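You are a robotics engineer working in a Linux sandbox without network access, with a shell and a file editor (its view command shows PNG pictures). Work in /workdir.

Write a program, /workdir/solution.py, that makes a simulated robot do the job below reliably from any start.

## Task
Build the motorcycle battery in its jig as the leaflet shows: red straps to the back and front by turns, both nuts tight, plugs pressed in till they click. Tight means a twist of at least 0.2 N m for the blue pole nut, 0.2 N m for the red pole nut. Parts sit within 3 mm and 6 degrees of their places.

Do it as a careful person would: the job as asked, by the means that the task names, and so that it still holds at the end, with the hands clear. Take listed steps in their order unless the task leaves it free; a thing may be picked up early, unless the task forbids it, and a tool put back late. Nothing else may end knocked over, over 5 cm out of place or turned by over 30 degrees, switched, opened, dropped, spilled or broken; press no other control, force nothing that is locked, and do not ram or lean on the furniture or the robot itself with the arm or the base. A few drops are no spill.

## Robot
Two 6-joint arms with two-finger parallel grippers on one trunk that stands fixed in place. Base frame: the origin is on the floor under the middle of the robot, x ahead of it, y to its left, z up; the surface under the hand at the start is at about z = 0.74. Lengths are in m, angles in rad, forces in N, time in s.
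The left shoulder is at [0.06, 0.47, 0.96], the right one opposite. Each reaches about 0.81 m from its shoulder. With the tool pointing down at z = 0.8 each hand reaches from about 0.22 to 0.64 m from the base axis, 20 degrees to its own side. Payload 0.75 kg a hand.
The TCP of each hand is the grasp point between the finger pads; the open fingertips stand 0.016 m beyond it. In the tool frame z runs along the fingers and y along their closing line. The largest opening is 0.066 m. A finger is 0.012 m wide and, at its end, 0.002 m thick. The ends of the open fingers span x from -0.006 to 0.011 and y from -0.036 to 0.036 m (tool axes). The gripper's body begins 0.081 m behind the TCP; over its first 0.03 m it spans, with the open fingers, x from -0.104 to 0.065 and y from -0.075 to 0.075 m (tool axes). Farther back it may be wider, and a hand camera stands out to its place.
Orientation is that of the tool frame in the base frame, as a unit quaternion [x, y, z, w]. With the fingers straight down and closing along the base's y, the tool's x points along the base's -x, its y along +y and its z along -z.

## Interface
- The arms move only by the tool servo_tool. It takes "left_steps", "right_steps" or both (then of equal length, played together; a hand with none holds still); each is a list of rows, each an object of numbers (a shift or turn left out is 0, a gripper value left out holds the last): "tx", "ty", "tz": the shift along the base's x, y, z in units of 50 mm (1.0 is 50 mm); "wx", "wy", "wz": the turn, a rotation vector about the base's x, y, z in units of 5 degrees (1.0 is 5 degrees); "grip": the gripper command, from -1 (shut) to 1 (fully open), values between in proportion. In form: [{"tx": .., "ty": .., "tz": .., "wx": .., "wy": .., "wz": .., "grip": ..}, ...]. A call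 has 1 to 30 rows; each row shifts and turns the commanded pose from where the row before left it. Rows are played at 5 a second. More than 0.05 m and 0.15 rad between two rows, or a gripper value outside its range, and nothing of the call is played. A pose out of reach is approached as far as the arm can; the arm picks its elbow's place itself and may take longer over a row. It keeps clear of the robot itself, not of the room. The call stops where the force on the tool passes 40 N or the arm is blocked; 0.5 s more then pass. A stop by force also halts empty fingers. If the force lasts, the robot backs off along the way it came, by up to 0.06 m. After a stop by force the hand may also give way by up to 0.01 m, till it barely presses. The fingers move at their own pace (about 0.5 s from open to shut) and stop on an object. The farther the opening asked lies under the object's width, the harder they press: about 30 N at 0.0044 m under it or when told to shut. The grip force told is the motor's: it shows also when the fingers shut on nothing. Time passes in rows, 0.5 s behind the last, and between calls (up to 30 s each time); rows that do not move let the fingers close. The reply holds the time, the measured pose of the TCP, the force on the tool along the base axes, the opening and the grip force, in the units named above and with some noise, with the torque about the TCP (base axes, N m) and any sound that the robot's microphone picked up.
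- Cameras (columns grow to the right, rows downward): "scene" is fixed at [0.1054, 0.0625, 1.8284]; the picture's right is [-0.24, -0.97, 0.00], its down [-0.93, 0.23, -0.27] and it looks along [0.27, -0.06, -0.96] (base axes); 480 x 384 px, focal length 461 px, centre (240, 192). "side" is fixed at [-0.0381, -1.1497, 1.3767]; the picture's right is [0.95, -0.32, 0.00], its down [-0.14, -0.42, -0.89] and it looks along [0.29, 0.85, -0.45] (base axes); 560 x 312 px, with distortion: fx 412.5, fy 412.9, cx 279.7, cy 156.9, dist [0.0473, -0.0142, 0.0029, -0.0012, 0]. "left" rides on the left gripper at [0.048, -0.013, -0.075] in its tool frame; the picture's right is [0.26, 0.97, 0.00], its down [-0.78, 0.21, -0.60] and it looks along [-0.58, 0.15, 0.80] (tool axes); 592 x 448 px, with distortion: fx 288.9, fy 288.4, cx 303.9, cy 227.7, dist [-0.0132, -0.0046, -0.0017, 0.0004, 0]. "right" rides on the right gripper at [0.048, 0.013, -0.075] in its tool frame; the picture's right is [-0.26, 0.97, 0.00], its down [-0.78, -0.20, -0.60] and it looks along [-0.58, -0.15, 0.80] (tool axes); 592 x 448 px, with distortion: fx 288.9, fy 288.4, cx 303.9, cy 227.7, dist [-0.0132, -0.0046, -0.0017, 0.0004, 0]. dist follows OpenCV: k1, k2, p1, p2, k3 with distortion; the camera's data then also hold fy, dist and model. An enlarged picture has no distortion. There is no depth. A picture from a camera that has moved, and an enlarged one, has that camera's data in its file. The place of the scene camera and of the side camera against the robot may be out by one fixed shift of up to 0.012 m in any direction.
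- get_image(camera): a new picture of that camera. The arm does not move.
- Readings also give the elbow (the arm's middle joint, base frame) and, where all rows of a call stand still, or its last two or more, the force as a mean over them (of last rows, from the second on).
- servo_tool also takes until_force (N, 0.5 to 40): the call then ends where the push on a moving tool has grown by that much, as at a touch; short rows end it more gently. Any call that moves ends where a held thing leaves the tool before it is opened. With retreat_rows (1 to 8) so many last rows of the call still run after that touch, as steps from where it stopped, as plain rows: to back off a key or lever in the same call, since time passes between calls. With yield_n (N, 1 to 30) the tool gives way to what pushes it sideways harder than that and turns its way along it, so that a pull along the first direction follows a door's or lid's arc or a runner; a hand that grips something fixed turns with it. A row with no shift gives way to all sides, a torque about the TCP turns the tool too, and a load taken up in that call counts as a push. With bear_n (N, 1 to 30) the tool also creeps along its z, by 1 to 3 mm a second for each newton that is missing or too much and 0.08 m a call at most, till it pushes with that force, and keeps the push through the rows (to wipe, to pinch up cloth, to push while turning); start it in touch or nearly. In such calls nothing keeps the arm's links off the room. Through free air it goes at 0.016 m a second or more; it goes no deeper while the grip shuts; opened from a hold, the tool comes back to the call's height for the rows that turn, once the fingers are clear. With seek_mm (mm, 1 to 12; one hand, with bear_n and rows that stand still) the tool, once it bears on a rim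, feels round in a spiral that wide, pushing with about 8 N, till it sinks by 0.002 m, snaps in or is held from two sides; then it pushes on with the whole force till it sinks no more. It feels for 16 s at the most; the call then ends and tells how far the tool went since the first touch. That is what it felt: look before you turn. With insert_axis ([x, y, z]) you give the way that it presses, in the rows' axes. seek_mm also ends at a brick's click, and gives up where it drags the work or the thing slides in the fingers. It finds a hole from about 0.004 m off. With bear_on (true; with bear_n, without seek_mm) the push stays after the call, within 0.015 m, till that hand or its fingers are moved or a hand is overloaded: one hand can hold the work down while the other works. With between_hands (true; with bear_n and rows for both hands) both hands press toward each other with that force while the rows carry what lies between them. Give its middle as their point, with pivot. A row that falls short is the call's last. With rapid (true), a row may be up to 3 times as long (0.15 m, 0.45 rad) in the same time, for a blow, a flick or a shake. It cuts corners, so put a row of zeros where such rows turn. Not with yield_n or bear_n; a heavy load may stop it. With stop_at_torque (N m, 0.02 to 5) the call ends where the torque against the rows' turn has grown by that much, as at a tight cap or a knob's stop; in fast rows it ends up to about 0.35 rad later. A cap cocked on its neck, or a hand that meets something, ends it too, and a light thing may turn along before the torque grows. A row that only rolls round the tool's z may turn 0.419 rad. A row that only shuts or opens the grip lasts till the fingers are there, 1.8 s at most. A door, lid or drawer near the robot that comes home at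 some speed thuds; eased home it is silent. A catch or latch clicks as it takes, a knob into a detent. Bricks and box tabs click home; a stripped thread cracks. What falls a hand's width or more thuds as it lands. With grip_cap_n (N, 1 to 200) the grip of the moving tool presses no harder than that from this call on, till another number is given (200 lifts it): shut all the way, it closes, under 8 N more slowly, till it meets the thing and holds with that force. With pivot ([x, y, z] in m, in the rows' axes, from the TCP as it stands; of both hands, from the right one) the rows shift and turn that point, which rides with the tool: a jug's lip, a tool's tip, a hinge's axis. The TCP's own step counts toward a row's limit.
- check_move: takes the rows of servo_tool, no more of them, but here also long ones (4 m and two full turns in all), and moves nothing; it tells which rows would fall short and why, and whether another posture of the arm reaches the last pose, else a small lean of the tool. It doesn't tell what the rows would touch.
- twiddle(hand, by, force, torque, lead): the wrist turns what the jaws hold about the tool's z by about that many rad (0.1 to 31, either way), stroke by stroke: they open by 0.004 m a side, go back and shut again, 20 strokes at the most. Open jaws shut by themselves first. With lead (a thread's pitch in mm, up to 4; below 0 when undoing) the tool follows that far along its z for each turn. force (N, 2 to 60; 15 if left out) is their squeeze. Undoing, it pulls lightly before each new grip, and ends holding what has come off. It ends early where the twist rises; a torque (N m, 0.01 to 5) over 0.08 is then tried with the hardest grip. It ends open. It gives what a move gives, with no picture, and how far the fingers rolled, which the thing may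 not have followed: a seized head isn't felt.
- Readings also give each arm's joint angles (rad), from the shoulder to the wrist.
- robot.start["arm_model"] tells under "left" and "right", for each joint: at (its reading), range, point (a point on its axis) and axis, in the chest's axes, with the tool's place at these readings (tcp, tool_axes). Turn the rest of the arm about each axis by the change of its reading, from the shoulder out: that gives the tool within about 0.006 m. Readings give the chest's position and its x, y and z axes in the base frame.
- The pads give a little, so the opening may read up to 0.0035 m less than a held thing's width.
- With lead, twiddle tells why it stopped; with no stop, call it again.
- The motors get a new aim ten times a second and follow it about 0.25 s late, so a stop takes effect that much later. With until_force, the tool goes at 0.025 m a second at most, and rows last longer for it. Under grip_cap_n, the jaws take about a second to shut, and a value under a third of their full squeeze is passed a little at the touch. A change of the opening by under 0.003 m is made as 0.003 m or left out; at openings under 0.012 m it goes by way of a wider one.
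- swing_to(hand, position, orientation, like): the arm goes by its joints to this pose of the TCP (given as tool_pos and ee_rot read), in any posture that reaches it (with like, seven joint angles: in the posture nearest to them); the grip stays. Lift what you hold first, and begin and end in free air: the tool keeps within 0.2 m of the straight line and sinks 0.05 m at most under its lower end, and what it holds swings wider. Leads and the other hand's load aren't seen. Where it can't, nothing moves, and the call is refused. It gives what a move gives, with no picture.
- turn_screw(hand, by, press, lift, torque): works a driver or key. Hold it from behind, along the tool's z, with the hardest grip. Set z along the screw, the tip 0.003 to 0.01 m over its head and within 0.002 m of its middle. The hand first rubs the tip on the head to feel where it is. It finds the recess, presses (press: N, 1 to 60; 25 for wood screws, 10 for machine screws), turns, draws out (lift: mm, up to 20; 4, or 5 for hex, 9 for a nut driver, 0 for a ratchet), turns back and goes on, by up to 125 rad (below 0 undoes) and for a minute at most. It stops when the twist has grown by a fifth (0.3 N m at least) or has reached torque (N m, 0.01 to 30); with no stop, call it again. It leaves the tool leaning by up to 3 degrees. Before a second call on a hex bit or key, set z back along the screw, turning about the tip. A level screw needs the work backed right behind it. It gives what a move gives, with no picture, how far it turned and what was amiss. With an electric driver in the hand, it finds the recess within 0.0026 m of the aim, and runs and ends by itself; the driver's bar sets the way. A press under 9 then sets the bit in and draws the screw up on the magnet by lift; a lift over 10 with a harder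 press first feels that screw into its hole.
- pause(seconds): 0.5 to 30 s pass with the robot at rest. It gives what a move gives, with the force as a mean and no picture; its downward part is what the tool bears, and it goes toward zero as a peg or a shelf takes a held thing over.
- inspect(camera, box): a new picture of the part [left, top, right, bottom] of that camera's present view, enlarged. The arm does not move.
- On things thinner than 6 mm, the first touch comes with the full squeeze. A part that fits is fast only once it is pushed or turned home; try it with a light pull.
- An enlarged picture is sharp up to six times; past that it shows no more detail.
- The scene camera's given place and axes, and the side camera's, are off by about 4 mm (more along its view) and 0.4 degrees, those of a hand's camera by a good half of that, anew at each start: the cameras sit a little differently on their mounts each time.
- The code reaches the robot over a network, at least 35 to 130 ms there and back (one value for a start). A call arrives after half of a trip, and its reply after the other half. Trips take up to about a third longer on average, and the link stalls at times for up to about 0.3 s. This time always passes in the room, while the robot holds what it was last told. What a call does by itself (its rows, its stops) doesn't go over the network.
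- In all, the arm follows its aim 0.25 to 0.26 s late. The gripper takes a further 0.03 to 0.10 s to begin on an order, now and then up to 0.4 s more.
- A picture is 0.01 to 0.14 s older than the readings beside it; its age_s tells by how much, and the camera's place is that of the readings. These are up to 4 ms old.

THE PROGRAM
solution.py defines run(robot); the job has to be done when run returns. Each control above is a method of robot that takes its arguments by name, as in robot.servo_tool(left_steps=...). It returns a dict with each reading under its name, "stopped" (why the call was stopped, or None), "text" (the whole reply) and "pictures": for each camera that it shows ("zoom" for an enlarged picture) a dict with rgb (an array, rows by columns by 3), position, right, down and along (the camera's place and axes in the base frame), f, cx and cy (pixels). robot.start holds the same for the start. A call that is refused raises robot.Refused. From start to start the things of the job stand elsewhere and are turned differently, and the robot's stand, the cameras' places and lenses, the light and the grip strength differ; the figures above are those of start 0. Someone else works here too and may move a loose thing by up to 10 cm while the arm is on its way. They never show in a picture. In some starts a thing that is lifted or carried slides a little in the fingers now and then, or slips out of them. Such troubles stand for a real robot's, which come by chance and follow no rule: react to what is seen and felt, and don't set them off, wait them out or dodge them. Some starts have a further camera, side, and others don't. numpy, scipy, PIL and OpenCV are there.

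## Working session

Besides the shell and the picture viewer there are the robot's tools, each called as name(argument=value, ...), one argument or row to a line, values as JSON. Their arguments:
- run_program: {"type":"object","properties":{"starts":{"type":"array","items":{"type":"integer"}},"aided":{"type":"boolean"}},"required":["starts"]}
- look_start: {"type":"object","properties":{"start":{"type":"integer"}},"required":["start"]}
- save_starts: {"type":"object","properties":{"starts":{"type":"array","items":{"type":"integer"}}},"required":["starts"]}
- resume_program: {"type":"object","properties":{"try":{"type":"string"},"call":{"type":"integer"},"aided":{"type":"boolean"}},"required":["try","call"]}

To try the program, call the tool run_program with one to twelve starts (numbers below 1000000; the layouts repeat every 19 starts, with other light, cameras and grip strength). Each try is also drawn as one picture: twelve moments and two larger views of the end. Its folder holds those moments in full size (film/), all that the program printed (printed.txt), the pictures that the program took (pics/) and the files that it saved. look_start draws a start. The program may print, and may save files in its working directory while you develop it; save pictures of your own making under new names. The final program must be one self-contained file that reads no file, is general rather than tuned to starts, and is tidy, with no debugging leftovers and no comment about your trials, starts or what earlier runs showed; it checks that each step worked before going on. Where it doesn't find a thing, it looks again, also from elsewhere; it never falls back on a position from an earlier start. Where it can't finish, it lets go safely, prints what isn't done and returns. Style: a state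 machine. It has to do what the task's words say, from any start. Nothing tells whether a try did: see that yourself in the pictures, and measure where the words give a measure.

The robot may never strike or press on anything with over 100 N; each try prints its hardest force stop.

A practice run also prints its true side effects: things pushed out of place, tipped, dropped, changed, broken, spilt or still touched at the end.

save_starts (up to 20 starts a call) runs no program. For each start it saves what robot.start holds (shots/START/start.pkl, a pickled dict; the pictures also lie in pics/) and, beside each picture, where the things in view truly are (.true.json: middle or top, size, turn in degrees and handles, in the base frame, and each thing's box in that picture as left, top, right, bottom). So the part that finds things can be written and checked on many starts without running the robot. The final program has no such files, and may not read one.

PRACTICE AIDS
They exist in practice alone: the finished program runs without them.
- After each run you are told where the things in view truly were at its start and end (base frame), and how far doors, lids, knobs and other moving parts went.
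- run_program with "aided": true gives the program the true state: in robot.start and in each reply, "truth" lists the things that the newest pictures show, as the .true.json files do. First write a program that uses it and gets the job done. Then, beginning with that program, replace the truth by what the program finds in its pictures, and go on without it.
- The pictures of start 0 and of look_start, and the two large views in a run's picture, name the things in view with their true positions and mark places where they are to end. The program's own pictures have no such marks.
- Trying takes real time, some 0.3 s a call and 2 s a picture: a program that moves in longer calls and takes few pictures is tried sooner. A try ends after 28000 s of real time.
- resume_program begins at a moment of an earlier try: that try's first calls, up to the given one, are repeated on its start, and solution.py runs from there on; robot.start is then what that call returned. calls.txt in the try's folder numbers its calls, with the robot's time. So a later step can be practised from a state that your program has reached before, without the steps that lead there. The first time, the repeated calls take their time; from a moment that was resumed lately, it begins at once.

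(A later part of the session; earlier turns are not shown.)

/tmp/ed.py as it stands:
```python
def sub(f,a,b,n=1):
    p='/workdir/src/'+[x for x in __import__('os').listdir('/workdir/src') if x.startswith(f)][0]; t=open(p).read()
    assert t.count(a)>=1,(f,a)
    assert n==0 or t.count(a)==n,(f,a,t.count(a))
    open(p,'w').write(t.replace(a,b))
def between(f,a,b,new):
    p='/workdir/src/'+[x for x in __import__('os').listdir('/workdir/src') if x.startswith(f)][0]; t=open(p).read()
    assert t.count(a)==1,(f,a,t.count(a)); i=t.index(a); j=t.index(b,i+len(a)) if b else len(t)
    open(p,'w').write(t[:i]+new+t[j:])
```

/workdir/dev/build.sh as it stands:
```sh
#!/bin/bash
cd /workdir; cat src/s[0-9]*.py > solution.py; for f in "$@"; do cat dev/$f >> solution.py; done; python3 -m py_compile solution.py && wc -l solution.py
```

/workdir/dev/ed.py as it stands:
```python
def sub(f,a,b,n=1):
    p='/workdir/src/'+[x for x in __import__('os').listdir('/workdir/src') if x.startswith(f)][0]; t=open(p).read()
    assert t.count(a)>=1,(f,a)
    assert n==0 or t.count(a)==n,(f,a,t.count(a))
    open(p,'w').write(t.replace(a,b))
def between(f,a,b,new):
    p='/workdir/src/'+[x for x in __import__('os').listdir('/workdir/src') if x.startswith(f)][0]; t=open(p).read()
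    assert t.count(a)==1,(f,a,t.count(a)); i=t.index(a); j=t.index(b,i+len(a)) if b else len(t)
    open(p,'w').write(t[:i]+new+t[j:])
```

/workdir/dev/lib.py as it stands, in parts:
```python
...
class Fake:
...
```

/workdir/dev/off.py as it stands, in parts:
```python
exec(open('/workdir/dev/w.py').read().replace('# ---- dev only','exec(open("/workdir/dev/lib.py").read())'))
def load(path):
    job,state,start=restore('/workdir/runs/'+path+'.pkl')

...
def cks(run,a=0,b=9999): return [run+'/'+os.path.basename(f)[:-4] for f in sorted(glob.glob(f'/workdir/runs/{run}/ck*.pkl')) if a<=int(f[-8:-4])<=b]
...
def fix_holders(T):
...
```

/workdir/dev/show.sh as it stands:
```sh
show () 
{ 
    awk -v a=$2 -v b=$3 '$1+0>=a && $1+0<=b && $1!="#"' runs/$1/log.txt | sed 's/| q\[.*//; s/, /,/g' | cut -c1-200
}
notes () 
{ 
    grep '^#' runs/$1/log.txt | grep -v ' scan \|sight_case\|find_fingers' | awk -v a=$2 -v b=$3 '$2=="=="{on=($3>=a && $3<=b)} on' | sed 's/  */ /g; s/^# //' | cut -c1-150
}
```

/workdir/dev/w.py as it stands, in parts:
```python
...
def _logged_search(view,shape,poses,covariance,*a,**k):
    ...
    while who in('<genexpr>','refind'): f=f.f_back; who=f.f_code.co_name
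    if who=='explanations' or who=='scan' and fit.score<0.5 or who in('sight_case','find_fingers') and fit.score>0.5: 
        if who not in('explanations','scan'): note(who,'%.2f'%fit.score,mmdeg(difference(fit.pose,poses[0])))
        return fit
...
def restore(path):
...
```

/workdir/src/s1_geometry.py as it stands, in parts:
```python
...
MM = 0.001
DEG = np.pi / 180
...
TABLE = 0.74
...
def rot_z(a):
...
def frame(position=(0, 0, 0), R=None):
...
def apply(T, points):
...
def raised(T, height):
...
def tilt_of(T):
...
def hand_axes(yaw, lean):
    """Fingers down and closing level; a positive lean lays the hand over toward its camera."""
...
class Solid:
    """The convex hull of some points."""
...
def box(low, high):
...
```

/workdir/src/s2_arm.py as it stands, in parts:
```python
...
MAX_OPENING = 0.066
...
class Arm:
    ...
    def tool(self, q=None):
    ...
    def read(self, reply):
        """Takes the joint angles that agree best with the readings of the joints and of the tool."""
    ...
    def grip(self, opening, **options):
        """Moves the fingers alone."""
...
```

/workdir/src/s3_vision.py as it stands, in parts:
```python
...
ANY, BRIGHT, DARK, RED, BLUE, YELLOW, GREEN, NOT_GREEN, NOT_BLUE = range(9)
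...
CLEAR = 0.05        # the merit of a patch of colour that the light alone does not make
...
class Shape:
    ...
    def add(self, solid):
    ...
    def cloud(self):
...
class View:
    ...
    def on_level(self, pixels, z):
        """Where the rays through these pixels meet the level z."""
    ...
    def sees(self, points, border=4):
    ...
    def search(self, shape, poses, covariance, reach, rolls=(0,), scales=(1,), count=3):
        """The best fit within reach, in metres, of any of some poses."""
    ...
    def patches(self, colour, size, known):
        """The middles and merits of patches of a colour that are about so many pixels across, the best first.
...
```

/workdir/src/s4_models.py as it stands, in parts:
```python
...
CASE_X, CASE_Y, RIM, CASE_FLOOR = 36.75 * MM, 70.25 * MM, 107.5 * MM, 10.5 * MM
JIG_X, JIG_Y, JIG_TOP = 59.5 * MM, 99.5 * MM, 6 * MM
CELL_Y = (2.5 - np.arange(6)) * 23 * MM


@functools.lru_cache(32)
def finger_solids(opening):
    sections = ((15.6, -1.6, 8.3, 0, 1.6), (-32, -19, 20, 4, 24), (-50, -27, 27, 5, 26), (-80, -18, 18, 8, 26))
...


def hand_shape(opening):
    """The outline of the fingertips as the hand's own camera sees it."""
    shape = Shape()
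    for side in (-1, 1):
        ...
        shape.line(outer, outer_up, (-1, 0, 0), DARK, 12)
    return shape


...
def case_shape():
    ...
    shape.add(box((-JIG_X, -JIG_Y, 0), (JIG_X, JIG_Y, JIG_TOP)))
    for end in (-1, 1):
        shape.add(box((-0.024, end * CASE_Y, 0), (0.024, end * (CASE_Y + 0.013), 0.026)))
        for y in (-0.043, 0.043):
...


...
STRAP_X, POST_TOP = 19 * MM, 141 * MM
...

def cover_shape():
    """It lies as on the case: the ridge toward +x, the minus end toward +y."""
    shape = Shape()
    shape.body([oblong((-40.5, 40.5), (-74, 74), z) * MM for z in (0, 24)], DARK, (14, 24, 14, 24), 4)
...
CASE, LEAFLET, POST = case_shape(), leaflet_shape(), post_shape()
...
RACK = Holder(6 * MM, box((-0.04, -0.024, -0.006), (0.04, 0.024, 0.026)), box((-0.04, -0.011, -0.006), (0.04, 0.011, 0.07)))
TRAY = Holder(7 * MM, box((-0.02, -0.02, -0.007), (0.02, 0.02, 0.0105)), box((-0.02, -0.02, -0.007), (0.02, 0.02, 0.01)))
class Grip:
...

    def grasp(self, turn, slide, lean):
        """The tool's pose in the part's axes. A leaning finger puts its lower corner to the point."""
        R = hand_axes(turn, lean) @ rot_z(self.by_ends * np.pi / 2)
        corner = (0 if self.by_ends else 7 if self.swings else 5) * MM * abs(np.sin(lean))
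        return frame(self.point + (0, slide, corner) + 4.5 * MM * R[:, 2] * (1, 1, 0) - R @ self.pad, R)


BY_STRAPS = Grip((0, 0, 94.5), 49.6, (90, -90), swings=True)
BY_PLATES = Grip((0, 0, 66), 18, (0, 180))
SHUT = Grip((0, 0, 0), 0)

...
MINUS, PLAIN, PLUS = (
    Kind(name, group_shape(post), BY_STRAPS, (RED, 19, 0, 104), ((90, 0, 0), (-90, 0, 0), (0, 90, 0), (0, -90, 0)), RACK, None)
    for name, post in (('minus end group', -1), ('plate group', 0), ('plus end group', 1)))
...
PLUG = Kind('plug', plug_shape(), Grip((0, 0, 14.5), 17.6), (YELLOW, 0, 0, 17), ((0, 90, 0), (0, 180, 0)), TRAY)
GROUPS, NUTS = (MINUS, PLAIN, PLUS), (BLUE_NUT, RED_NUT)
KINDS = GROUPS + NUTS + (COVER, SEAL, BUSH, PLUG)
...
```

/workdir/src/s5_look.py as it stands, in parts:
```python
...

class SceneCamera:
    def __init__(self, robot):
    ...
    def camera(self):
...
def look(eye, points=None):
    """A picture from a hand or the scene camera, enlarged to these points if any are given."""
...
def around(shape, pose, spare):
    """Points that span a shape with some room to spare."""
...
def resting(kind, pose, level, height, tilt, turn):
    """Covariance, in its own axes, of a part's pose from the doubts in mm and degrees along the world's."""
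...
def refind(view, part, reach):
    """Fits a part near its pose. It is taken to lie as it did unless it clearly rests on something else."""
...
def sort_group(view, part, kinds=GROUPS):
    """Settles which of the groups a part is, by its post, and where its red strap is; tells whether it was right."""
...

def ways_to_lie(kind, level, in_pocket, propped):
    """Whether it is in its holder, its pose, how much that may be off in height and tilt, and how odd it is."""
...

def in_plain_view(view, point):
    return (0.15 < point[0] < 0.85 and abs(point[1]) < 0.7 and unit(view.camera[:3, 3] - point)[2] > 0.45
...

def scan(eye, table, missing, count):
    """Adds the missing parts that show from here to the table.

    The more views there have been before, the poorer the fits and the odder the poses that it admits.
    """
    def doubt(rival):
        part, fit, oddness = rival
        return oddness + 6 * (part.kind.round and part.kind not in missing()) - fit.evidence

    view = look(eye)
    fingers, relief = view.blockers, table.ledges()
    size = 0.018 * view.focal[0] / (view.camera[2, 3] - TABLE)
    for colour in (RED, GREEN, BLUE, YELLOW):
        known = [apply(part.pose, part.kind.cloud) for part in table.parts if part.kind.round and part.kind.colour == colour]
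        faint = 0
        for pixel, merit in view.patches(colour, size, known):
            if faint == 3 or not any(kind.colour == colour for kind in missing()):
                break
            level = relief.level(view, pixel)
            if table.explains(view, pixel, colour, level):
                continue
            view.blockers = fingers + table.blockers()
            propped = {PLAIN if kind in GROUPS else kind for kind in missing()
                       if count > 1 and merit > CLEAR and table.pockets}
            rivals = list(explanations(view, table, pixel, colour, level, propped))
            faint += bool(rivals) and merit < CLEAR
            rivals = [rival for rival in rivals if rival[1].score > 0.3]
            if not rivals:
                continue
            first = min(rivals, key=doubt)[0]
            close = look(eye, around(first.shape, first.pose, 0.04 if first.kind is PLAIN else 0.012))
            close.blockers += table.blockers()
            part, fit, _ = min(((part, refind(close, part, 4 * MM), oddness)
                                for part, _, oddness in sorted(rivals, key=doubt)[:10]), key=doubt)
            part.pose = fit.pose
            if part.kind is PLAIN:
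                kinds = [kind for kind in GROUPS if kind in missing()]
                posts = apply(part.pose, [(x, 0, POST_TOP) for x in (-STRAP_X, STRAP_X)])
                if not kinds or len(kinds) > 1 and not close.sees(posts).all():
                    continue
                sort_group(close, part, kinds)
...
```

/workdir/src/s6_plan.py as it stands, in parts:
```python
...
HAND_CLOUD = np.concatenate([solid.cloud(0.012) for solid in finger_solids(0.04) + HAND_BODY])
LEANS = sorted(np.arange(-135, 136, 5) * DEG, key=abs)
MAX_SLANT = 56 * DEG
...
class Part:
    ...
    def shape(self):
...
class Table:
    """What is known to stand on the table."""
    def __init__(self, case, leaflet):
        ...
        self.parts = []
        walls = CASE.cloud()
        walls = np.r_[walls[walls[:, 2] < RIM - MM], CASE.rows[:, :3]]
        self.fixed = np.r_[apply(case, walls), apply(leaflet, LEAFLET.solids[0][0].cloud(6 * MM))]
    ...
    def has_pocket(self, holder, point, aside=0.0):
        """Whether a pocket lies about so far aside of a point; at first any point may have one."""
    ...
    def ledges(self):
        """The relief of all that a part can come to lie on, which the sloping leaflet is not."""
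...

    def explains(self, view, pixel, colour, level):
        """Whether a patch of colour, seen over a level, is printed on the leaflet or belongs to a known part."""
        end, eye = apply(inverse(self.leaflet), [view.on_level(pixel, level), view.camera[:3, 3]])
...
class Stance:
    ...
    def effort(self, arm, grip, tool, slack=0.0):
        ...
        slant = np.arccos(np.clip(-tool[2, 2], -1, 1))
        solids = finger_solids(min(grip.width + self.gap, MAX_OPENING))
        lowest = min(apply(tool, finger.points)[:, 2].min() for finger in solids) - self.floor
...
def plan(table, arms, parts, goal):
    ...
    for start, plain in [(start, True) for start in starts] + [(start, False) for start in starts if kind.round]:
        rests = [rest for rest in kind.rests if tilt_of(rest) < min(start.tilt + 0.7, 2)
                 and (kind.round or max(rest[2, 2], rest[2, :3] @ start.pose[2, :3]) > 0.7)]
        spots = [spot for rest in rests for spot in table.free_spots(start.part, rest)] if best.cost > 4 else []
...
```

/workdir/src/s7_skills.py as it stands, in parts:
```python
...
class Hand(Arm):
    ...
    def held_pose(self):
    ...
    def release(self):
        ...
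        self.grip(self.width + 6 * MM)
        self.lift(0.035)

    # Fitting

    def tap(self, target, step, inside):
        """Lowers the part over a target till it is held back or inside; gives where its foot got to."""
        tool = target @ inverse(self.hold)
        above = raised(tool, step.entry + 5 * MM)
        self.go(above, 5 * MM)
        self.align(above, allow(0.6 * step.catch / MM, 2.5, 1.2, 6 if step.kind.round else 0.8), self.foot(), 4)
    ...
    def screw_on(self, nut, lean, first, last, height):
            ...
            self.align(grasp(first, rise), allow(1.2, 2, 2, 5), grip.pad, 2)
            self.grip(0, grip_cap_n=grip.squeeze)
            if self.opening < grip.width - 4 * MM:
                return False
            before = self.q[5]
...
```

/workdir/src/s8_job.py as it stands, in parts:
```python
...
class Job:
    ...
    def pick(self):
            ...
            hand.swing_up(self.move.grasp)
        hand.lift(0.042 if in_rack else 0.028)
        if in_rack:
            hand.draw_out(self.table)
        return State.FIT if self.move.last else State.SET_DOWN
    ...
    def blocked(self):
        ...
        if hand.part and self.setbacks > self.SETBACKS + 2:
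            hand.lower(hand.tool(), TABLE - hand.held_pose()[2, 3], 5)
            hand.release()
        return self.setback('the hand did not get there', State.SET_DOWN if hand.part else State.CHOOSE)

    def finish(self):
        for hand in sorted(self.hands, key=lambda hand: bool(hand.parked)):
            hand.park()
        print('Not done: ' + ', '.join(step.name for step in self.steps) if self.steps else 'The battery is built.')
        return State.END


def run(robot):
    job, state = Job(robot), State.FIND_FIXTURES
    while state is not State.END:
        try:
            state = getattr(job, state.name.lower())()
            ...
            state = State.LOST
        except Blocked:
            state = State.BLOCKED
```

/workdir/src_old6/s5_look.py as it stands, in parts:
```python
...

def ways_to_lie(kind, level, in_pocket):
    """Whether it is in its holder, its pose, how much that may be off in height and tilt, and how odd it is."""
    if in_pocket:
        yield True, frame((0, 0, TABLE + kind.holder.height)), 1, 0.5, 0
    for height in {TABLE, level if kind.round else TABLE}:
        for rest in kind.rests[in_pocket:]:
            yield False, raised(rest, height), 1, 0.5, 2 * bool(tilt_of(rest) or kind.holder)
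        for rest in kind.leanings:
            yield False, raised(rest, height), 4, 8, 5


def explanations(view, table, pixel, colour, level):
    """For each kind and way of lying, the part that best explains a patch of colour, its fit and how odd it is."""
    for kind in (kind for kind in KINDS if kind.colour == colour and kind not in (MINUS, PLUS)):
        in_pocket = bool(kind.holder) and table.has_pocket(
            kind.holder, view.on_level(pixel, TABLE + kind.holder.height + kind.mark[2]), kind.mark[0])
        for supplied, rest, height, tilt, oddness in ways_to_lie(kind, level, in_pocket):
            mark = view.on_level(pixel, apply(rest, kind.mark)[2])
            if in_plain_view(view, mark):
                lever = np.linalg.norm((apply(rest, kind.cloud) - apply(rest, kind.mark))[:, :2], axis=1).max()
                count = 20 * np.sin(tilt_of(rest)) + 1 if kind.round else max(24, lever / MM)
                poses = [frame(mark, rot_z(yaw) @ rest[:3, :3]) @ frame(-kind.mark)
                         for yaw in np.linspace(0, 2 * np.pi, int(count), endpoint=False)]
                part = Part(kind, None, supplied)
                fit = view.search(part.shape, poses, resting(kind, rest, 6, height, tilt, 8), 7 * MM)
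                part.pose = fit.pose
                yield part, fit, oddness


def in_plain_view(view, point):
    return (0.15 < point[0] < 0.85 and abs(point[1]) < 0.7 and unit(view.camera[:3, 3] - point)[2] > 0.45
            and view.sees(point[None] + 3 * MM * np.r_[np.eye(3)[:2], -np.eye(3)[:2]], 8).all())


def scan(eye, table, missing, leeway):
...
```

```bash
cd /workdir; cat > /tmp/e5.py <<'EOF'
exec(open('/workdir/dev/ed.py').read())
# 1 swept fingers
between('s4',"def finger_solids(opening):","\n\ndef hand_shape",'''def finger_solids(*openings):
    """The room that each finger takes up on its way between some openings."""
    sections = ((15.6, -1.6, 8.3, 0, 1.6), (-32, -19, 20, 4, 24), (-50, -27, 27, 5, 26), (-80, -18, 18, 8, 26))
    return [Solid([(x * MM, side * (opening / 2 + y * MM), z * MM) for opening in openings
                   for z, x0, x1, y0, y1 in sections for x in (x0, x1) for y in (y0, y1)])
            for side in (-1, 1)]
''')
sub('s6',"solids = finger_solids(min(grip.width + self.gap, MAX_OPENING))","solids = finger_solids(min(grip.width + self.gap, MAX_OPENING), 0 if self.aside else grip.width)")
# 2 upside down
sub('s6',"LEANS = sorted(np.arange(-135, 136, 5) * DEG, key=abs)","LEANS = sorted(np.arange(-175, 181, 5) * DEG, key=abs)")
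between('s4',"    def grasp(self, turn, slide, lean):","\n\nBY_STRAPS",'''    def grasp(self, turn, slide, lean):
        """The tool's pose in the part's axes.

        A leaning finger puts its lower corner to the point, and one that comes from the foot reaches past it.
        """
        R = hand_axes(turn, lean) @ rot_z(self.by_ends * np.pi / 2)
        corner = (0 if self.by_ends else 7 if self.swings else 5) * MM * abs(np.sin(lean))
        past = 0 if self.swings else 7 * MM * max(0, abs(lean) / (45 * DEG) - 3)
        return frame(self.point + (0, slide, corner + past) + 4.5 * MM * R[:, 2] * (1, 1, 0) - R @ self.pad, R)
''')
sub('s6',"if tilt_of(rest) < min(start.tilt + 0.7, 2)\n","if tilt_of(rest) < start.tilt + 0.7\n")
# 3 lift check
sub('s8',"""        hand.lift(0.042 if in_rack else 0.028)
        if in_rack:
""","""        held = hand.tool()
        hand.lift(0.042 if in_rack else 0.028)
        if hand.offset(held)[2] < 0.012:
            hand.release()
            part.failures.append((hand, self.move.lean))
            return self.setback('the part does not come up', State.CHOOSE)
        if in_rack:
""")
# 4 bearing
sub('s7',"""            self.grip(0, grip_cap_n=grip.squeeze)
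            if self.opening < grip.width - 4 * MM:
""","""            if turned < 2 * np.pi:      # till its thread holds the nut, it is kept down on the post
                rise += min(self.offset(grasp(first, rise))[2], 0) - 3 * MM
            self.grip(0, grip_cap_n=grip.squeeze)
            if self.opening < grip.width - 4 * MM:
""")
# 5 skirt
sub('s6',"        walls = CASE.cloud()\n","        walls = np.r_[CASE.cloud(), UNDER_COVER.cloud()]\n")
sub('s4',"\n\ndef cover_shape():","UNDER_COVER = box((-40.5 * MM, -74 * MM, 0), (40.5 * MM, 74 * MM, RIM))\n\n\ndef cover_shape():")
# 6 odd poses, blue blocks
between('s4',"    for end in (-1, 1):\n        shape.add(box((-0.024","    return shape","""    for block in JIG_BLOCKS:
        shape.add(block)
""")
sub('s4',"CELL_Y = (2.5 - np.arange(6)) * 23 * MM\n","""CELL_Y = (2.5 - np.arange(6)) * 23 * MM
JIG_BLOCKS = [box((-0.024, end * CASE_Y, 0), (0.024, end * (CASE_Y + 0.013), 0.026)) for end in (-1, 1)] + [
    box((side * CASE_X, y - 0.011, 0), (side * (CASE_X + 0.013), y + 0.011, 0.026))
    for side in (-1, 1) for y in (-0.043, 0.043)]
""")
sub('s6',"""    def explains(self, view, pixel, colour, level):
""","""    def coloured(self, colour):
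        \"\"\"Clouds of points over the known things that have a colour throughout.\"\"\"
        return [apply(self.case, block.points) for block in JIG_BLOCKS if colour == BLUE] + [
            apply(part.pose, part.kind.cloud) for part in self.parts if part.kind.round and part.kind.colour == colour]

    def explains(self, view, pixel, colour, level):
""")
between('s5',"def ways_to_lie(","def in_plain_view",'''def ways_to_lie(kind, level, in_pocket):
    """Whether it is in its holder, its pose, how much that may be off in height and tilt, and how odd it is."""
    if in_pocket:
        yield True, frame((0, 0, TABLE + kind.holder.height)), 1, 0.5, AS_SUPPLIED
    for height in {TABLE, level}:
        for rest in kind.rests[in_pocket:]:
            fallen = tilt_of(rest) or kind.holder or height > TABLE
            yield False, raised(rest, height), 1, 0.5, FALLEN if fallen else AS_SUPPLIED
        for rest in kind.leanings:
            yield False, raised(rest, height), 4, 8, PROPPED


def explanations(view, table, pixel, colour, level, oddest):
    """For each kind and each way of lying up to its oddest, the part that best explains a patch of colour.

    With it come its fit and how odd it is.
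    """
    for kind in (kind for kind in KINDS if kind.colour == colour and kind not in (MINUS, PLUS)):
        in_pocket = bool(kind.holder) and table.has_pocket(
            kind.holder, view.on_level(pixel, TABLE + kind.holder.height + kind.mark[2]), kind.mark[0])
        for supplied, rest, height, tilt, oddness in ways_to_lie(kind, level, in_pocket):
            mark = view.on_level(pixel, apply(rest, kind.mark)[2])
            if oddness <= oddest(kind) and in_plain_view(view, mark):
                lever = np.linalg.norm((apply(rest, kind.cloud) - apply(rest, kind.mark))[:, :2], axis=1).max()
                count = 20 * np.sin(tilt_of(rest)) + 1 if kind.round else max(24, lever / MM)
                poses = [frame(mark, rot_z(yaw) @ rest[:3, :3]) @ frame(-kind.mark)
                         for yaw in np.linspace(0, 2 * np.pi, int(count), endpoint=False)]
                part = Part(kind, None, supplied)
                fit = view.search(part.shape, poses, resting(kind, rest, 6, height, tilt, 8), 7 * MM)
                part.pose = fit.pose
                yield part, fit, oddness


''')
between('s5',"def scan(",None,'''def scan(eye, table, missing, count):
    """Adds the missing parts that show from here to the table.

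    The more views there have been before, the poorer the fits and the odder the poses that it admits.
    """
    def oddest(kind):
        if table.pockets is None and count < 7:
            return AS_SUPPLIED
        sought = any(other in missing() for other in (GROUPS if kind is PLAIN else [kind]))
        return PROPPED if kind.round or sought and count > 1 and merit > CLEAR else FALLEN

    view = look(eye)
    fingers, relief = view.blockers, table.ledges()
    size = 0.018 * view.focal[0] / (view.camera[2, 3] - TABLE)
    for colour in (RED, GREEN, BLUE, YELLOW):
        faint = 0
        for pixel, merit in view.patches(colour, size, table.coloured(colour)):
            if faint == 3 or not any(kind.colour == colour for kind in missing()):
                break
            level = relief.level(view, pixel)
            if not table.explains(view, pixel, colour, level):
                view.blockers = fingers + table.blockers()
                rivals = list(explanations(view, table, pixel, colour, level, oddest))
                faint += bool(rivals) and merit < CLEAR
                if rivals := [rival for rival in rivals if rival[1].score > 0.3]:
                    examine(eye, table, rivals, missing(), 0.01 * count)


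def examine(eye, table, rivals, missing, leniency):
    """Looks closely at what may be one of some rival parts, and adds the likeliest to the table if it fits well."""
    def doubt(rival):
        part, fit, oddness = rival
        return oddness + 6 * (part.kind.round and part.kind not in missing) - fit.evidence

    first = min(rivals, key=doubt)[0]
    view = look(eye, around(first.shape, first.pose, 0.04 if first.kind is PLAIN else 0.012))
    view.blockers += table.blockers()
    part, fit, oddness = min(((part, refind(view, part, 4 * MM), oddness)
                              for part, _, oddness in sorted(rivals, key=doubt)[:10]), key=doubt)
    part.pose = fit.pose
    if part.kind is PLAIN:
        kinds = [kind for kind in GROUPS if kind in missing]
        posts = apply(part.pose, [(x, 0, POST_TOP) for x in (-STRAP_X, STRAP_X)])
        if not kinds or len(kinds) > 1 and not view.sees(posts).all():
            return
        sort_group(view, part, kinds)
    sure = part.kind.sure + 0.02 * oddness * part.kind.round - leniency
    if fit.score > sure and fit.evidence > 12 and part.kind in missing and table.has_room_for(part):
        table.parts.append(part)
''')
sub('s5',"class SceneCamera:","""# How odd a way of lying is: the evidence that it needs to outweigh the usual one.
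AS_SUPPLIED, FALLEN, PROPPED = 0, 2, 5


class SceneCamera:""")
EOF
python3 /tmp/e5.py; sed -i "s/who=='explanations' or who=='scan' and fit.score<0.5/who=='explanations' or who=='examine' and fit.score<0.5/; s/if who not in('explanations','scan')/if who not in('explanations','examine')/" dev/w.py; sed -i 's/ scan /  examine /; s/  examine / examine /' dev/show.sh; dev/build.sh w.py
cat > /tmp/t2.py <<'EOF'
exec(open('/workdir/dev/off.py').read())
def sm(m): return 'none' if m.arm is None else '%s lean %d cost %.1f %s tilt->%d gap %.0f %s'%(m.arm.name,m.lean/DEG,m.cost,m.last,tilt_of(m.target)/DEG,m.gap*1000,m.target[:3,3])
def refresh(job):
    T=job.table; fix_holders(T); N=Table(T.case,T.leaflet); T.fixed=np.r_[T.fixed,N.fixed]; return T
if __name__=='__main__':
  for ck in sys.argv[1:]:
    job=load(ck); T=refresh(job); t0=time.time()
    parts=[p for p in T.parts if p.kind is job.steps[0].kind and not p.fitted]
    for p in parts: p.failures=[]
    m=plan(T,job.hands,parts,job.goal(parts[0])); print(ck,job.steps[0].name,sm(m),'%.0f s'%(time.time()-t0))
EOF
cp /tmp/t2.py dev/pl.py; python3 dev/pl.py 036_start57/ck0592 036_start57/ck0631 036_start57/ck0649 036_start57/ck0742 036_start70/ck0445 036_start52/ck0938
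```

```text
2380 solution.py
036_start57/ck0592 red nut on the plus post left lean -175 cost 17.7 False tilt->180 gap 12 [0.5   0.276 0.755] 25 s
036_start57/ck0631 red nut on the plus post right lean -170 cost 17.1 False tilt->180 gap 12 [ 0.32  -0.12   0.755] 63 s
036_start57/ck0649 red nut on the plus post left lean 180 cost 19.2 False tilt->180 gap 42 [0.5   0.276 0.755] 56 s
036_start57/ck0742 red nut on the plus post right lean -175 cost 17.9 False tilt->180 gap 12 [ 0.32  -0.12   0.755] 31 s
036_start70/ck0445 blue nut on the minus post right lean 140 cost 10.7 False tilt->90 gap 12 [ 0.3358 -0.1265  0.7521] 35 s
036_start52/ck0938 plug in cell 1 right lean 0 cost 7.3 False tilt->90 gap 0 [ 0.5109 -0.1479  0.7484] 21 s
```

```bash
cd /workdir; cat > dev/reg.py <<'EOF'
import sys
src=sys.argv[1]
exec(open('/workdir/dev/off.py').read().replace('open("/workdir/dev/lib.py").read()','open("/workdir/dev/lib.py").read().replace("/src/","/%s/")'%src))
def sm(m): return 'none' if m.arm is None else '%s %d %.1f %s'%(m.arm.name[0],round(m.lean/DEG),m.cost,'' if m.last else 'r')
for run in sys.argv[2:]:
  done=set()
  for ck in cks(run):
    job,state,start=restore('/workdir/runs/'+ck+'.pkl')
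    for h in job.hands: h.robot=Fake(start)
    if not job.steps or state not in(State.CHOOSE,State.TIGHTEN) or (state,job.steps[0].name) in done: continue
    done.add((state,job.steps[0].name))
    T=job.table; fix_holders(T); T.fixed=np.r_[T.fixed,Table(T.case,T.leaflet).fixed]
    parts=[p for p in T.parts if p.kind is job.steps[0].kind and not p.fitted]
    if not parts: continue
    if state is State.TIGHTEN:
        s=best_stroke(T,job.hands,parts[0]); print(ck,'stroke',s and (s[0].name,round(s[1]/DEG),round(s[2]-s[3],1)))
    else: print(ck,job.steps[0].name,sm(plan(T,job.hands,parts,job.goal(parts[0]))),flush=True)
EOF
(python3 dev/reg.py src_old7 036_start52 036_start55 036_start57 033_start41 033_start40 > /tmp/a.txt &  python3 dev/reg.py src 036_start52 036_start55 036_start57 033_start41 033_start40 > /tmp/b.txt; wait); wc -l /tmp/a.txt /tmp/b.txt; diff /tmp/a.txt /tmp/b.txt | grep '^[<>]'
```

```text
  99 /tmp/a.txt
  99 /tmp/b.txt
 198 total
< 036_start52/ck0168 plate group in cell 3 l 15 0.8 
< 036_start52/ck0197 plate group in cell 5 l 20 1.5 
> 036_start52/ck0168 plate group in cell 3 l 15 0.7 
> 036_start52/ck0197 plate group in cell 5 l 20 1.4 
< 036_start52/ck0272 plus end group in cell 6 l 25 1.9 
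> 036_start52/ck0272 plus end group in cell 6 l 20 2.1 
< 036_start52/ck0379 seal on the plus post r 40 3.8 
> 036_start52/ck0379 seal on the plus post r 40 3.9 
< 036_start52/ck0461 blue nut on the minus post l -50 3.7 
> 036_start52/ck0461 blue nut on the minus post l -45 3.8 
< 036_start52/ck0721 plug in cell 6 r 50 6.9 
< 036_start52/ck0752 plug in cell 5 r 15 10.5 r
< 036_start52/ck0798 plug in cell 4 r 10 10.3 r
< 036_start52/ck0845 plug in cell 3 r 15 10.1 r
< 036_start52/ck0889 plug in cell 2 r 15 10.3 r
< 036_start52/ck0938 plug in cell 1 r 90 13.4 r
> 036_start52/ck0721 plug in cell 6 r -35 13.1 r
> 036_start52/ck0752 plug in cell 5 r -35 12.8 r
> 036_start52/ck0798 plug in cell 4 r -35 12.5 r
> 036_start52/ck0845 plug in cell 3 r 0 7.3 r
> 036_start52/ck0889 plug in cell 2 r 0 7.3 r
> 036_start52/ck0938 plug in cell 1 r 0 7.3 r
< 036_start55/ck0316 seal on the plus post l 30 1.9 
> 036_start55/ck0316 seal on the plus post l 30 2.0 
< 036_start55/ck0618 plug in cell 6 r 40 4.0 
< 036_start55/ck0644 plug in cell 5 l 50 5.5 
< 036_start55/ck0669 plug in cell 4 r 50 6.9 
< 036_start55/ck0708 plug in cell 3 r 10 9.6 r
> 036_start55/ck0618 plug in cell 6 r -40 4.0 
> 036_start55/ck0644 plug in cell 5 l 50 5.8 
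> 036_start55/ck0669 plug in cell 4 r 0 8.3 r
> 036_start55/ck0708 plug in cell 3 r 10 9.9 r
< 036_start55/ck0810 plug in cell 1 r 0 8.3 r
> 036_start55/ck0810 plug in cell 1 r 0 8.4 r
< 036_start57/ck0129 plate group in cell 3 l 10 0.5 
< 036_start57/ck0150 plate group in cell 5 l 20 1.1 
> 036_start57/ck0129 plate group in cell 3 l 10 0.4 
> 036_start57/ck0150 plate group in cell 5 l 20 1.0 
< 036_start57/ck0226 plus end group in cell 6 l 25 1.6 
> 036_start57/ck0226 plus end group in cell 6 l 20 1.7 
< 036_start57/ck0275 seal on the minus post l 15 0.9 
< 036_start57/ck0317 seal on the plus post r 10 0.7 
< 036_start57/ck0341 bush on the minus post r 30 2.2 
< 036_start57/ck0364 bush on the plus post l -35 5.3 
> 036_start57/ck0275 seal on the minus post l 15 1.1 
> 036_start57/ck0317 seal on the plus post r 10 0.8 
> 036_start57/ck0341 bush on the minus post r 30 2.3 
> 036_start57/ck0364 bush on the plus post l -35 6.0 
< 033_start41/ck0192 plate group in cell 5 l -25 2.2 
< 033_start41/ck0217 plate group in cell 2 l 15 0.8 
< 033_start41/ck0241 plate group in cell 4 l 25 1.6 
< 033_start41/ck0264 plus end group in cell 6 l 30 2.7 
> 033_start41/ck0192 plate group in cell 5 l -25 2.1 
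> 033_start41/ck0217 plate group in cell 2 l 15 0.7 
> 033_start41/ck0241 plate group in cell 4 l 20 1.7 
> 033_start41/ck0264 plus end group in cell 6 l 30 3.4 
< 033_start41/ck0313 seal on the minus post l 35 2.5 
> 033_start41/ck0313 seal on the minus post l -35 2.9 
< 033_start41/ck0391 bush on the plus post r 15 0.9 
< 033_start41/ck0418 blue nut on the minus post r 35 2.7 
> 033_start41/ck0391 bush on the plus post r 20 1.0 
> 033_start41/ck0418 blue nut on the minus post r 40 2.8 
< 033_start41/ck0651 plug in cell 6 r 20 1.4 
< 033_start41/ck0673 plug in cell 5 r 30 2.2 
< 033_start41/ck0698 plug in cell 4 r 35 2.7 
< 033_start41/ck0723 plug in cell 3 r 35 3.4 
< 033_start41/ck0745 plug in cell 2 r 35 4.3 
> 033_start41/ck0651 plug in cell 6 r 20 1.5 
> 033_start41/ck0673 plug in cell 5 r 25 2.2 
> 033_start41/ck0698 plug in cell 4 r 30 2.9 
> 033_start41/ck0723 plug in cell 3 r 30 3.9 
> 033_start41/ck0745 plug in cell 2 r 35 5.0 
< 033_start40/ck0160 plate group in cell 5 l 10 0.5 
> 033_start40/ck0160 plate group in cell 5 l 10 0.4 
< 033_start40/ck0323 seal on the minus post l 15 0.8 
> 033_start40/ck0323 seal on the minus post l 10 0.9 
< 033_start40/ck0665 plug in cell 6 r 25 1.5 
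> 033_start40/ck0665 plug in cell 6 r 25 1.6 
< 033_start40/ck0711 plug in cell 4 r 35 2.8 
< 033_start40/ck0733 plug in cell 3 r 35 3.5 
< 033_start40/ck0756 plug in cell 2 r 40 5.1 
< 033_start40/ck0779 plug in cell 1 r 45 6.8 
> 033_start40/ck0711 plug in cell 4 r 30 3.0 
> 033_start40/ck0733 plug in cell 3 r 40 4.1 
> 033_start40/ck0756 plug in cell 2 r -45 5.7 
> 033_start40/ck0779 plug in cell 1 r 0 8.2 r
```

```bash
cd /workdir; cat > /tmp/e6.py <<'EOF'
exec(open('/workdir/dev/ed.py').read())
sub('s6',"        solids = finger_solids(min(grip.width + self.gap, MAX_OPENING), 0 if self.aside else grip.width)\n",
"""        opened = min(grip.width + self.gap, MAX_OPENING)
        solids = finger_solids(opened, 0 if self.aside else grip.width if self.tilt > 0.3 else opened)
""")
EOF
python3 /tmp/e6.py; python3 dev/reg.py src 036_start52 036_start55 > /tmp/b1.txt & python3 dev/reg.py src 036_start57 033_start41 033_start40 > /tmp/b2.txt; wait; cat /tmp/b1.txt /tmp/b2.txt > /tmp/b.txt; diff /tmp/a.txt /tmp/b.txt | grep '^[<>]' | grep -v "plate group"; source dev/show.sh;  grep "^# ==" runs/036_start52/log.txt | head -8; grep "^# ==" runs/036_start66/log.txt | head -6
```

```text
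< 036_start52/ck0272 plus end group in cell 6 l 25 1.9 
> 036_start52/ck0272 plus end group in cell 6 l 25 1.8 
< 036_start52/ck0461 blue nut on the minus post l -50 3.7 
> 036_start52/ck0461 blue nut on the minus post l -45 3.8 
< 036_start52/ck0938 plug in cell 1 r 90 13.4 r
> 036_start52/ck0938 plug in cell 1 r 0 7.3 r
< 036_start57/ck0226 plus end group in cell 6 l 25 1.6 
> 036_start57/ck0226 plus end group in cell 6 l 25 1.5 
< 036_start57/ck0364 bush on the plus post l -35 5.3 
> 036_start57/ck0364 bush on the plus post l -35 6.0 
< 033_start41/ck0264 plus end group in cell 6 l 30 2.7 
> 033_start41/ck0264 plus end group in cell 6 l 30 2.6 
< 033_start41/ck0313 seal on the minus post l 35 2.5 
> 033_start41/ck0313 seal on the minus post l -35 2.7 
# == 0 FIND_FIXTURES minus end group in cell 1 0s cpu 1 91MB
# == 5 CALIBRATE minus end group in cell 1 8s cpu 2 142MB
# == 57 SURVEY minus end group in cell 1 102s cpu 7 142MB
# == 147 CHOOSE minus end group in cell 1 880s cpu 262 229MB
# == 147 PICK minus end group in cell 1 880s cpu 262 229MB
# == 159 FIT minus end group in cell 1 906s cpu 263 229MB
# == 167 CHECK minus end group in cell 1 933s cpu 263 229MB
# == 168 CHOOSE plate group in cell 3 935s cpu 263 229MB
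# == 0 FIND_FIXTURES minus end group in cell 1 0s cpu 1 91MB
# == 5 CALIBRATE minus end group in cell 1 7s cpu 3 142MB
# == 57 SURVEY minus end group in cell 1 95s cpu 7 142MB
# == 104 CHOOSE minus end group in cell 1 503s cpu 110 228MB
# == 104 PICK minus end group in cell 1 503s cpu 110 228MB
# == 116 FIT minus end group in cell 1 521s cpu 110 228MB
```

```bash
cd /workdir; cat > /tmp/e7.py <<'EOF'
exec(open('/workdir/dev/ed.py').read())
sub('s7',"""        self.lift(0.035)

    # Fitting
""","""        self.lift(0.035)

    def let_go(self):
        \"\"\"Leaves the held part on whatever is right under it.\"\"\"
        self.lower(self.tool(), TABLE - self.held_pose()[2, 3], 5)
        self.release()

    # Fitting
""")
sub('s8',"""            hand.lower(hand.tool(), TABLE - hand.held_pose()[2, 3], 5)
            hand.release()
""","""            hand.let_go()
""")
sub('s8',"""        for hand in sorted(self.hands, key=lambda hand: bool(hand.parked)):
            hand.park()
        print('Not done: ' + ', '.join(step.name for step in self.steps) if self.steps else 'The battery is built.')
""","""        print('Not done: ' + ', '.join(step.name for step in self.steps) if self.steps else 'The battery is built.')
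        for hand in sorted(self.hands, key=lambda hand: bool(hand.parked)):
            if hand.part:
                hand.let_go()
            elif not hand.parked and hand.opening < 0.035:
                hand.grip(0.035)
            hand.park()
""")
sub('s8',"""        except Blocked:
            state = State.BLOCKED
""","""        except Blocked:
            state = State.BLOCKED
        except robot.Refused as refusal:
            print(f'The robot refused a call: {refusal}')
            state = State.END if state is State.FINISH else State.FINISH
""")
EOF
python3 /tmp/e7.py; grep -n "parked" src/*.py
```

```text
src/s7_skills.py:19:        self.parked = False
src/s7_skills.py:50:        self.parked = False
src/s7_skills.py:78:        if self.parked != aside:
src/s7_skills.py:80:            self.parked = aside
src/s8_job.py:340:        for hand in sorted(self.hands, key=lambda hand: bool(hand.parked)):
src/s8_job.py:343:            elif not hand.parked and hand.opening < 0.035:
```

```bash
cd /workdir; cat > dev/r57.py <<'EOF'
RESUME='/workdir/runs/036_start57/ck0592.pkl'
_restore=restore
def restore(path):
    job,state,start=_restore(path); T=job.table
    T.pockets=[(TRAY if h.height==TRAY.height else RACK,f) for h,f in T.pockets]; job.setbacks=2
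    return job,state,start
STOP=lambda job,state: job.steps[0].kind is PLUG
EOF
dev/build.sh w.py r57.py; sed -n 588,596p runs/036_start57/calls.txt | cut -c1-150
```

```text
2399 solution.py
588 1289.5 s servo_tool
589 1289.7 s inspect
590 1290.0 s inspect
591 1290.3 s get_image
592 1297.1 s inspect
593 1316.6 s servo_tool
594 1320.4 s servo_tool
595 1321.3 s servo_tool
596 1327.9 s servo_tool
```

resume_program(
  try="036_start57",
  call=592,
  aided=true,
)

```text
start 57: the program ran to its end; ended at 1649 s after 141 calls; force stops 0; side effects: none; picture: runs/037_start57/film.png
truly, at the start (base frame, m): minus end group middle [0.39, 0.302, 0.816], turned -90.0 degrees; small plate group middle [0.39, 0.41, 0.8], turned -90.0 degrees; small plate group middle [0.39, 0.23, 0.8], turned -90.0 degrees; small plate group middle [0.39, 0.338, 0.8], turned -90.0 degrees; small plate group middle [0.39, 0.266, 0.8], turned -90.0 degrees; plus end group middle [0.39, 0.374, 0.816], turned 90.0 degrees; small battery cover middle [0.424, -0.155, 0.758], turned -174.0 degrees; post seal middle [0.257, 0.112, 0.744], turned -129.0 degrees; terminal bush middle [0.246, -0.205, 0.744], turned 84.0 degrees; post seal middle [0.337, -0.44, 0.744], turned 69.0 degrees; terminal bush middle [0.519, 0.029, 0.744], turned -179.0 degrees; blue pole nut middle [0.377, -0.248, 0.747], turned 30.0 degrees; red pole nut middle [0.305, -0.234, 0.747], turned -73.0 degrees; filler plug middle [0.294, -0.313, 0.759], turned -90.0 degrees; filler plug middle [0.33, -0.313, 0.759], turned -90.0 degrees; filler plug middle [0.366, -0.313, 0.759], turned -90.0 degrees
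truly, at the end (base frame, m): minus end group middle [0.41, 0.098, 0.823], turned -91.0 degrees; small plate group middle [0.41, 0.029, 0.806], turned 89.0 degrees; small plate group middle [0.41, 0.052, 0.806], turned -91.0 degrees; small plate group middle [0.41, 0.075, 0.806], turned 90.0 degrees; small plate group middle [0.409, 0.006, 0.806], turned -90.0 degrees; plus end group middle [0.409, -0.017, 0.823], turned 88.0 degrees; small battery cover middle [0.411, 0.04, 0.86], turned -91.0 degrees; post seal middle [0.392, 0.098, 0.87], turned -12.0 degrees; terminal bush middle [0.392, 0.098, 0.878], turned 6.0 degrees; post seal middle [0.39, -0.017, 0.87], turned -24.0 degrees; terminal bush middle [0.39, -0.017, 0.878], turned -105.0 degrees; blue pole nut middle [0.391, 0.098, 0.89], turned 159.0 degrees; red pole nut middle [0.39, -0.017, 0.89], turned -17.0 degrees; filler plug middle [0.294, -0.313, 0.759], turned -90.0 degrees; filler plug middle [0.33, -0.313, 0.759], turned -90.0 degrees; filler plug middle [0.366, -0.313, 0.759], turned -90.0 degrees
{'CHOOSE': 3, 'PICK': 3, 'SET_DOWN': 2, 'FIT': 1, 'CHECK': 1, 'TIGHTEN': 1} 288 s
```

```bash
cd /workdir; source dev/show.sh; notes 037_start57 0 9999 | cut -c1-130; grep -A3 "grip_ca=200" runs/037_start57/log.txt | sed 's/| q\[.*//' | cut -c1-130 | sed -n 16,34p
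```

```text
== 592 CHOOSE red nut on the plus post 0s cpu 1 88MB
move left lean -175 cost 17.7 False tilt 179 [0.4045 0.0075 0.8808] [0.5 0.276 0.755]
== 592 PICK red nut on the plus post 21s cpu 21 122MB
001 pick red nut 0.59 36 [-0.7 0.7 -0. 0.1 -0.1 -0. ] true [0.405, 0.008, 0.873] tilt 180 off [-1. 0. 0.]
002 pick red nut 0.60 38 [-1. 0.5 0.7 0.7 -0.8 -0. ] true [0.405, 0.008, 0.873] tilt 180 off [-1. 0. 1.]
reach_down True [-0.1 -0.3 0.1]
== 607 SET_DOWN red nut on the plus post 41s cpu 22 138MB
003 inspect_hold red nut 0.74 48 [ 0.3 0.1 -0.3 0. 0.1 -0. ] true [0.501, 0.276, 0.794] tilt 179 off [-1. 1. -1.]
== 614 CHOOSE red nut on the plus post 50s cpu 22 152MB
move left lean 140 cost 10.7 False tilt 180 [0.4997 0.2758 0.755 ] [0.5 0.2835 0.7521]
== 614 PICK red nut on the plus post 68s cpu 40 152MB
004 pick red nut 0.90 75 [-1.1 -0.7 0.2 0. 0.2 0. ] true [0.501, 0.275, 0.747] tilt 180 off [-2. 0. 1.]
005 pick red nut 0.90 76 [-1. -0.7 0.3 0. 0.4 0. ] true [0.501, 0.275, 0.747] tilt 180 off [-2. 0. 1.]
reach_down True [ 0.1 -0.6 0.5]
== 625 SET_DOWN red nut on the plus post 81s cpu 40 167MB
006 inspect_hold red nut 0.69 43 [ 0. -0.2 0.3 -0.3 0. 0.5] true [0.501, 0.276, 0.793] tilt 90 off [-2. -1. 0.]
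== 632 CHOOSE red nut on the plus post 90s cpu 40 174MB
move left lean 55 cost 3.4 True tilt 90 [0.5011 0.2827 0.7521] [ 0.3898 -0.0184 0.8819]
== 632 PICK red nut on the plus post 90s cpu 41 174MB
007 pick red nut 0.76 59 [ 0.6 1.4 -0.8 0.3 -0. 2. ] true [0.504, 0.276, 0.752] tilt 90 off [-2. 1. -1.]
008 pick red nut 0.78 62 [ 0.7 1.5 -1.4 0.4 -0. 2. ] true [0.504, 0.276, 0.752] tilt 90 off [-2. 1. -1.]
reach_down True [ 0.5 -1.1 -0.7]
== 643 FIT red nut on the plus post 99s cpu 41 174MB
009 inspect_hold red nut 0.80 50 [ 0.4 0. -0.1 -0.2 -0.3 -0. ] true [0.389, -0.018, 0.921] tilt 1 off [ 1. -0. 0.]
010 register cover 0.56 37 [ 0.6 0.4 0.4 0.1 -0.1 -0. ] true [0.409, 0.04, 0.86] tilt 0 off [ 0. -0. -1.]
011 post_shift 0.48 9 [ 1.3 1.1 0.2 0. -0. 0. ] 
tap [ 1.4 -0.8 10.5] aim [1. 3.9] entry 9.5
012 inspect_hold red nut 0.81 51 [-0.1 0. -0. 0.1 0.1 0. ] true [0.393, -0.013, 0.9] tilt 1 off [0. 0. 0.]
tap [-2.2 0.9 7.7] aim [0. 0.] entry 9.5
== 661 CHECK red nut on the plus post 122s cpu 42 227MB
013 check red nut 0.68 45 [-1.5 -0.1 7.6 -0.6 -0.4 -0. ] true [0.389, -0.017, 0.898] tilt 0 off [ 1. -0. -1.]
== 662 TIGHTEN red nut on the plus post 122s cpu 42 227MB
014 register cover 0.79 89 [ 0.1 0.1 1. -0.2 -0. -0.5] true [0.409, 0.04, 0.86] tilt 0 off [-0. -1. 0.]
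015 find_nut red nut 0.91 63 [-0.2 0.8 -0.4 0.1 -0.1 0. ] true [0.389, -0.017, 0.898] tilt 0 off [ 0. -0. 0.]
reach_down True [-0.1 0. -0.2]
screw_on True lean 0 9.7..4.5 h 7.6
016 register cover 0.90 87 [ 0.6 -0.2 0.7 -0.1 0.1 -0.6] true [0.411, 0.04, 0.86] tilt 0 off [-2. -1. -0.]
017 find_nut red nut 0.82 54 [-1.1 0.9 -7.5 -0.2 -0.2 0. ] true [0.39, -0.017, 0.89] tilt 0 off [-1. -0. 1.]
674 1483 r grip_ca=200 g-1.00 | [388.2, -17.5, 909.3] F[4.1, 4.9, 0.1] T0.01 o23.9 |  
675 1490 r stop_at=0.2 30x[0.4, 0.7, -4.3, 1.8, 9.0, -230.2] | [390.3, -17.4, 908.3] F[2.6, 2.6, 0.7] T0.02 o23.9 |  
676 1492 r stop_at=0.2 9x[-1.2, 0.4, -9.6, 0.2, 3.6, -69.2] | [389.0, -18.0, 908.1] F[-1.1, -1.6, -0.4] T0.0 o23.9 |  
677 1494 r  g0.01 | [388.9, -18.2, 908.4] F[-3.1, -3.9, -0.7] T-0.01 o33.8 |  
--
681 1505 r grip_ca=200 g-1.00 | [388.3, -16.4, 909.9] F[0.1, -0.1, -0.1] T0.01 o23.8 |  
682 1511 r stop_at=0.2 30x[4.5, -4.2, -7.5, 1.8, 9.4, -231.1] | [390.9, -17.2, 909.0] F[2.5, 4.0, 0.0] T0.02 o23.8 |  
683 1514 r stop_at=0.2 9x[-4.1, 2.4, -9.6, 0.2, 3.6, -68.8] | [389.7, -17.2, 908.5] F[1.5, 0.9, 8.9] T0.01 o23.8 |  
684 1516 r  g0.01 | [389.7, -17.2, 908.6] F[0.0, 0.0, 0.0] T0.0 o33.7 |  
--
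687 1526 r grip_ca=200 g-1.00 | [388.5, -16.2, 910.4] F[3.9, 4.6, 0.4] T0.0 o22.3 |  
688 1533 r stop_at=0.2 30x[4.5, -3.6, -1.3, 1.8, 9.0, -223.5] | [390.6, -18.3, 909.7] F[-0.2, 0.1, 0.2] T0.0 o22.3 |  
689 1535 r stop_at=0.2 10x[-4.1, 2.4, -10.1, 0.4, 3.9, -76.5] | [388.8, -17.9, 909.8] F[-1.1, -1.6, 0.4] T0.01 o22.3 |  
690 1536 r  g0.01 | [388.9, -17.8, 909.8] F[-2.7, -3.6, 0.0] T0.01 o33.5 |  
--
693 1547 r grip_ca=200 g-1.00 | [388.7, -16.3, 908.4] F[4.2, 4.4, -0.5] T0.03 o23.9 |  
694 1554 r stop_at=0.2 30x[4.6, -3.5, -0.3, 1.9, 9.1, -223.5] | [390.3, -18.2, 907.6] F[5.0, 5.8, 0.5] T0.06 o23.9 |  
695 1556 r stop_at=0.2 10x[-4.1, 2.4, -10.1, 0.4, 3.9, -76.5] | [388.6, -18.5, 907.4] F[-1.0, -1.8, 0.4] T0.01 o23.9 |  
696 1558 r  g0.01 | [388.8, -18.2, 907.8] F[-2.0, -2.6, -0.8] T-0.02 o32.9 |  
```

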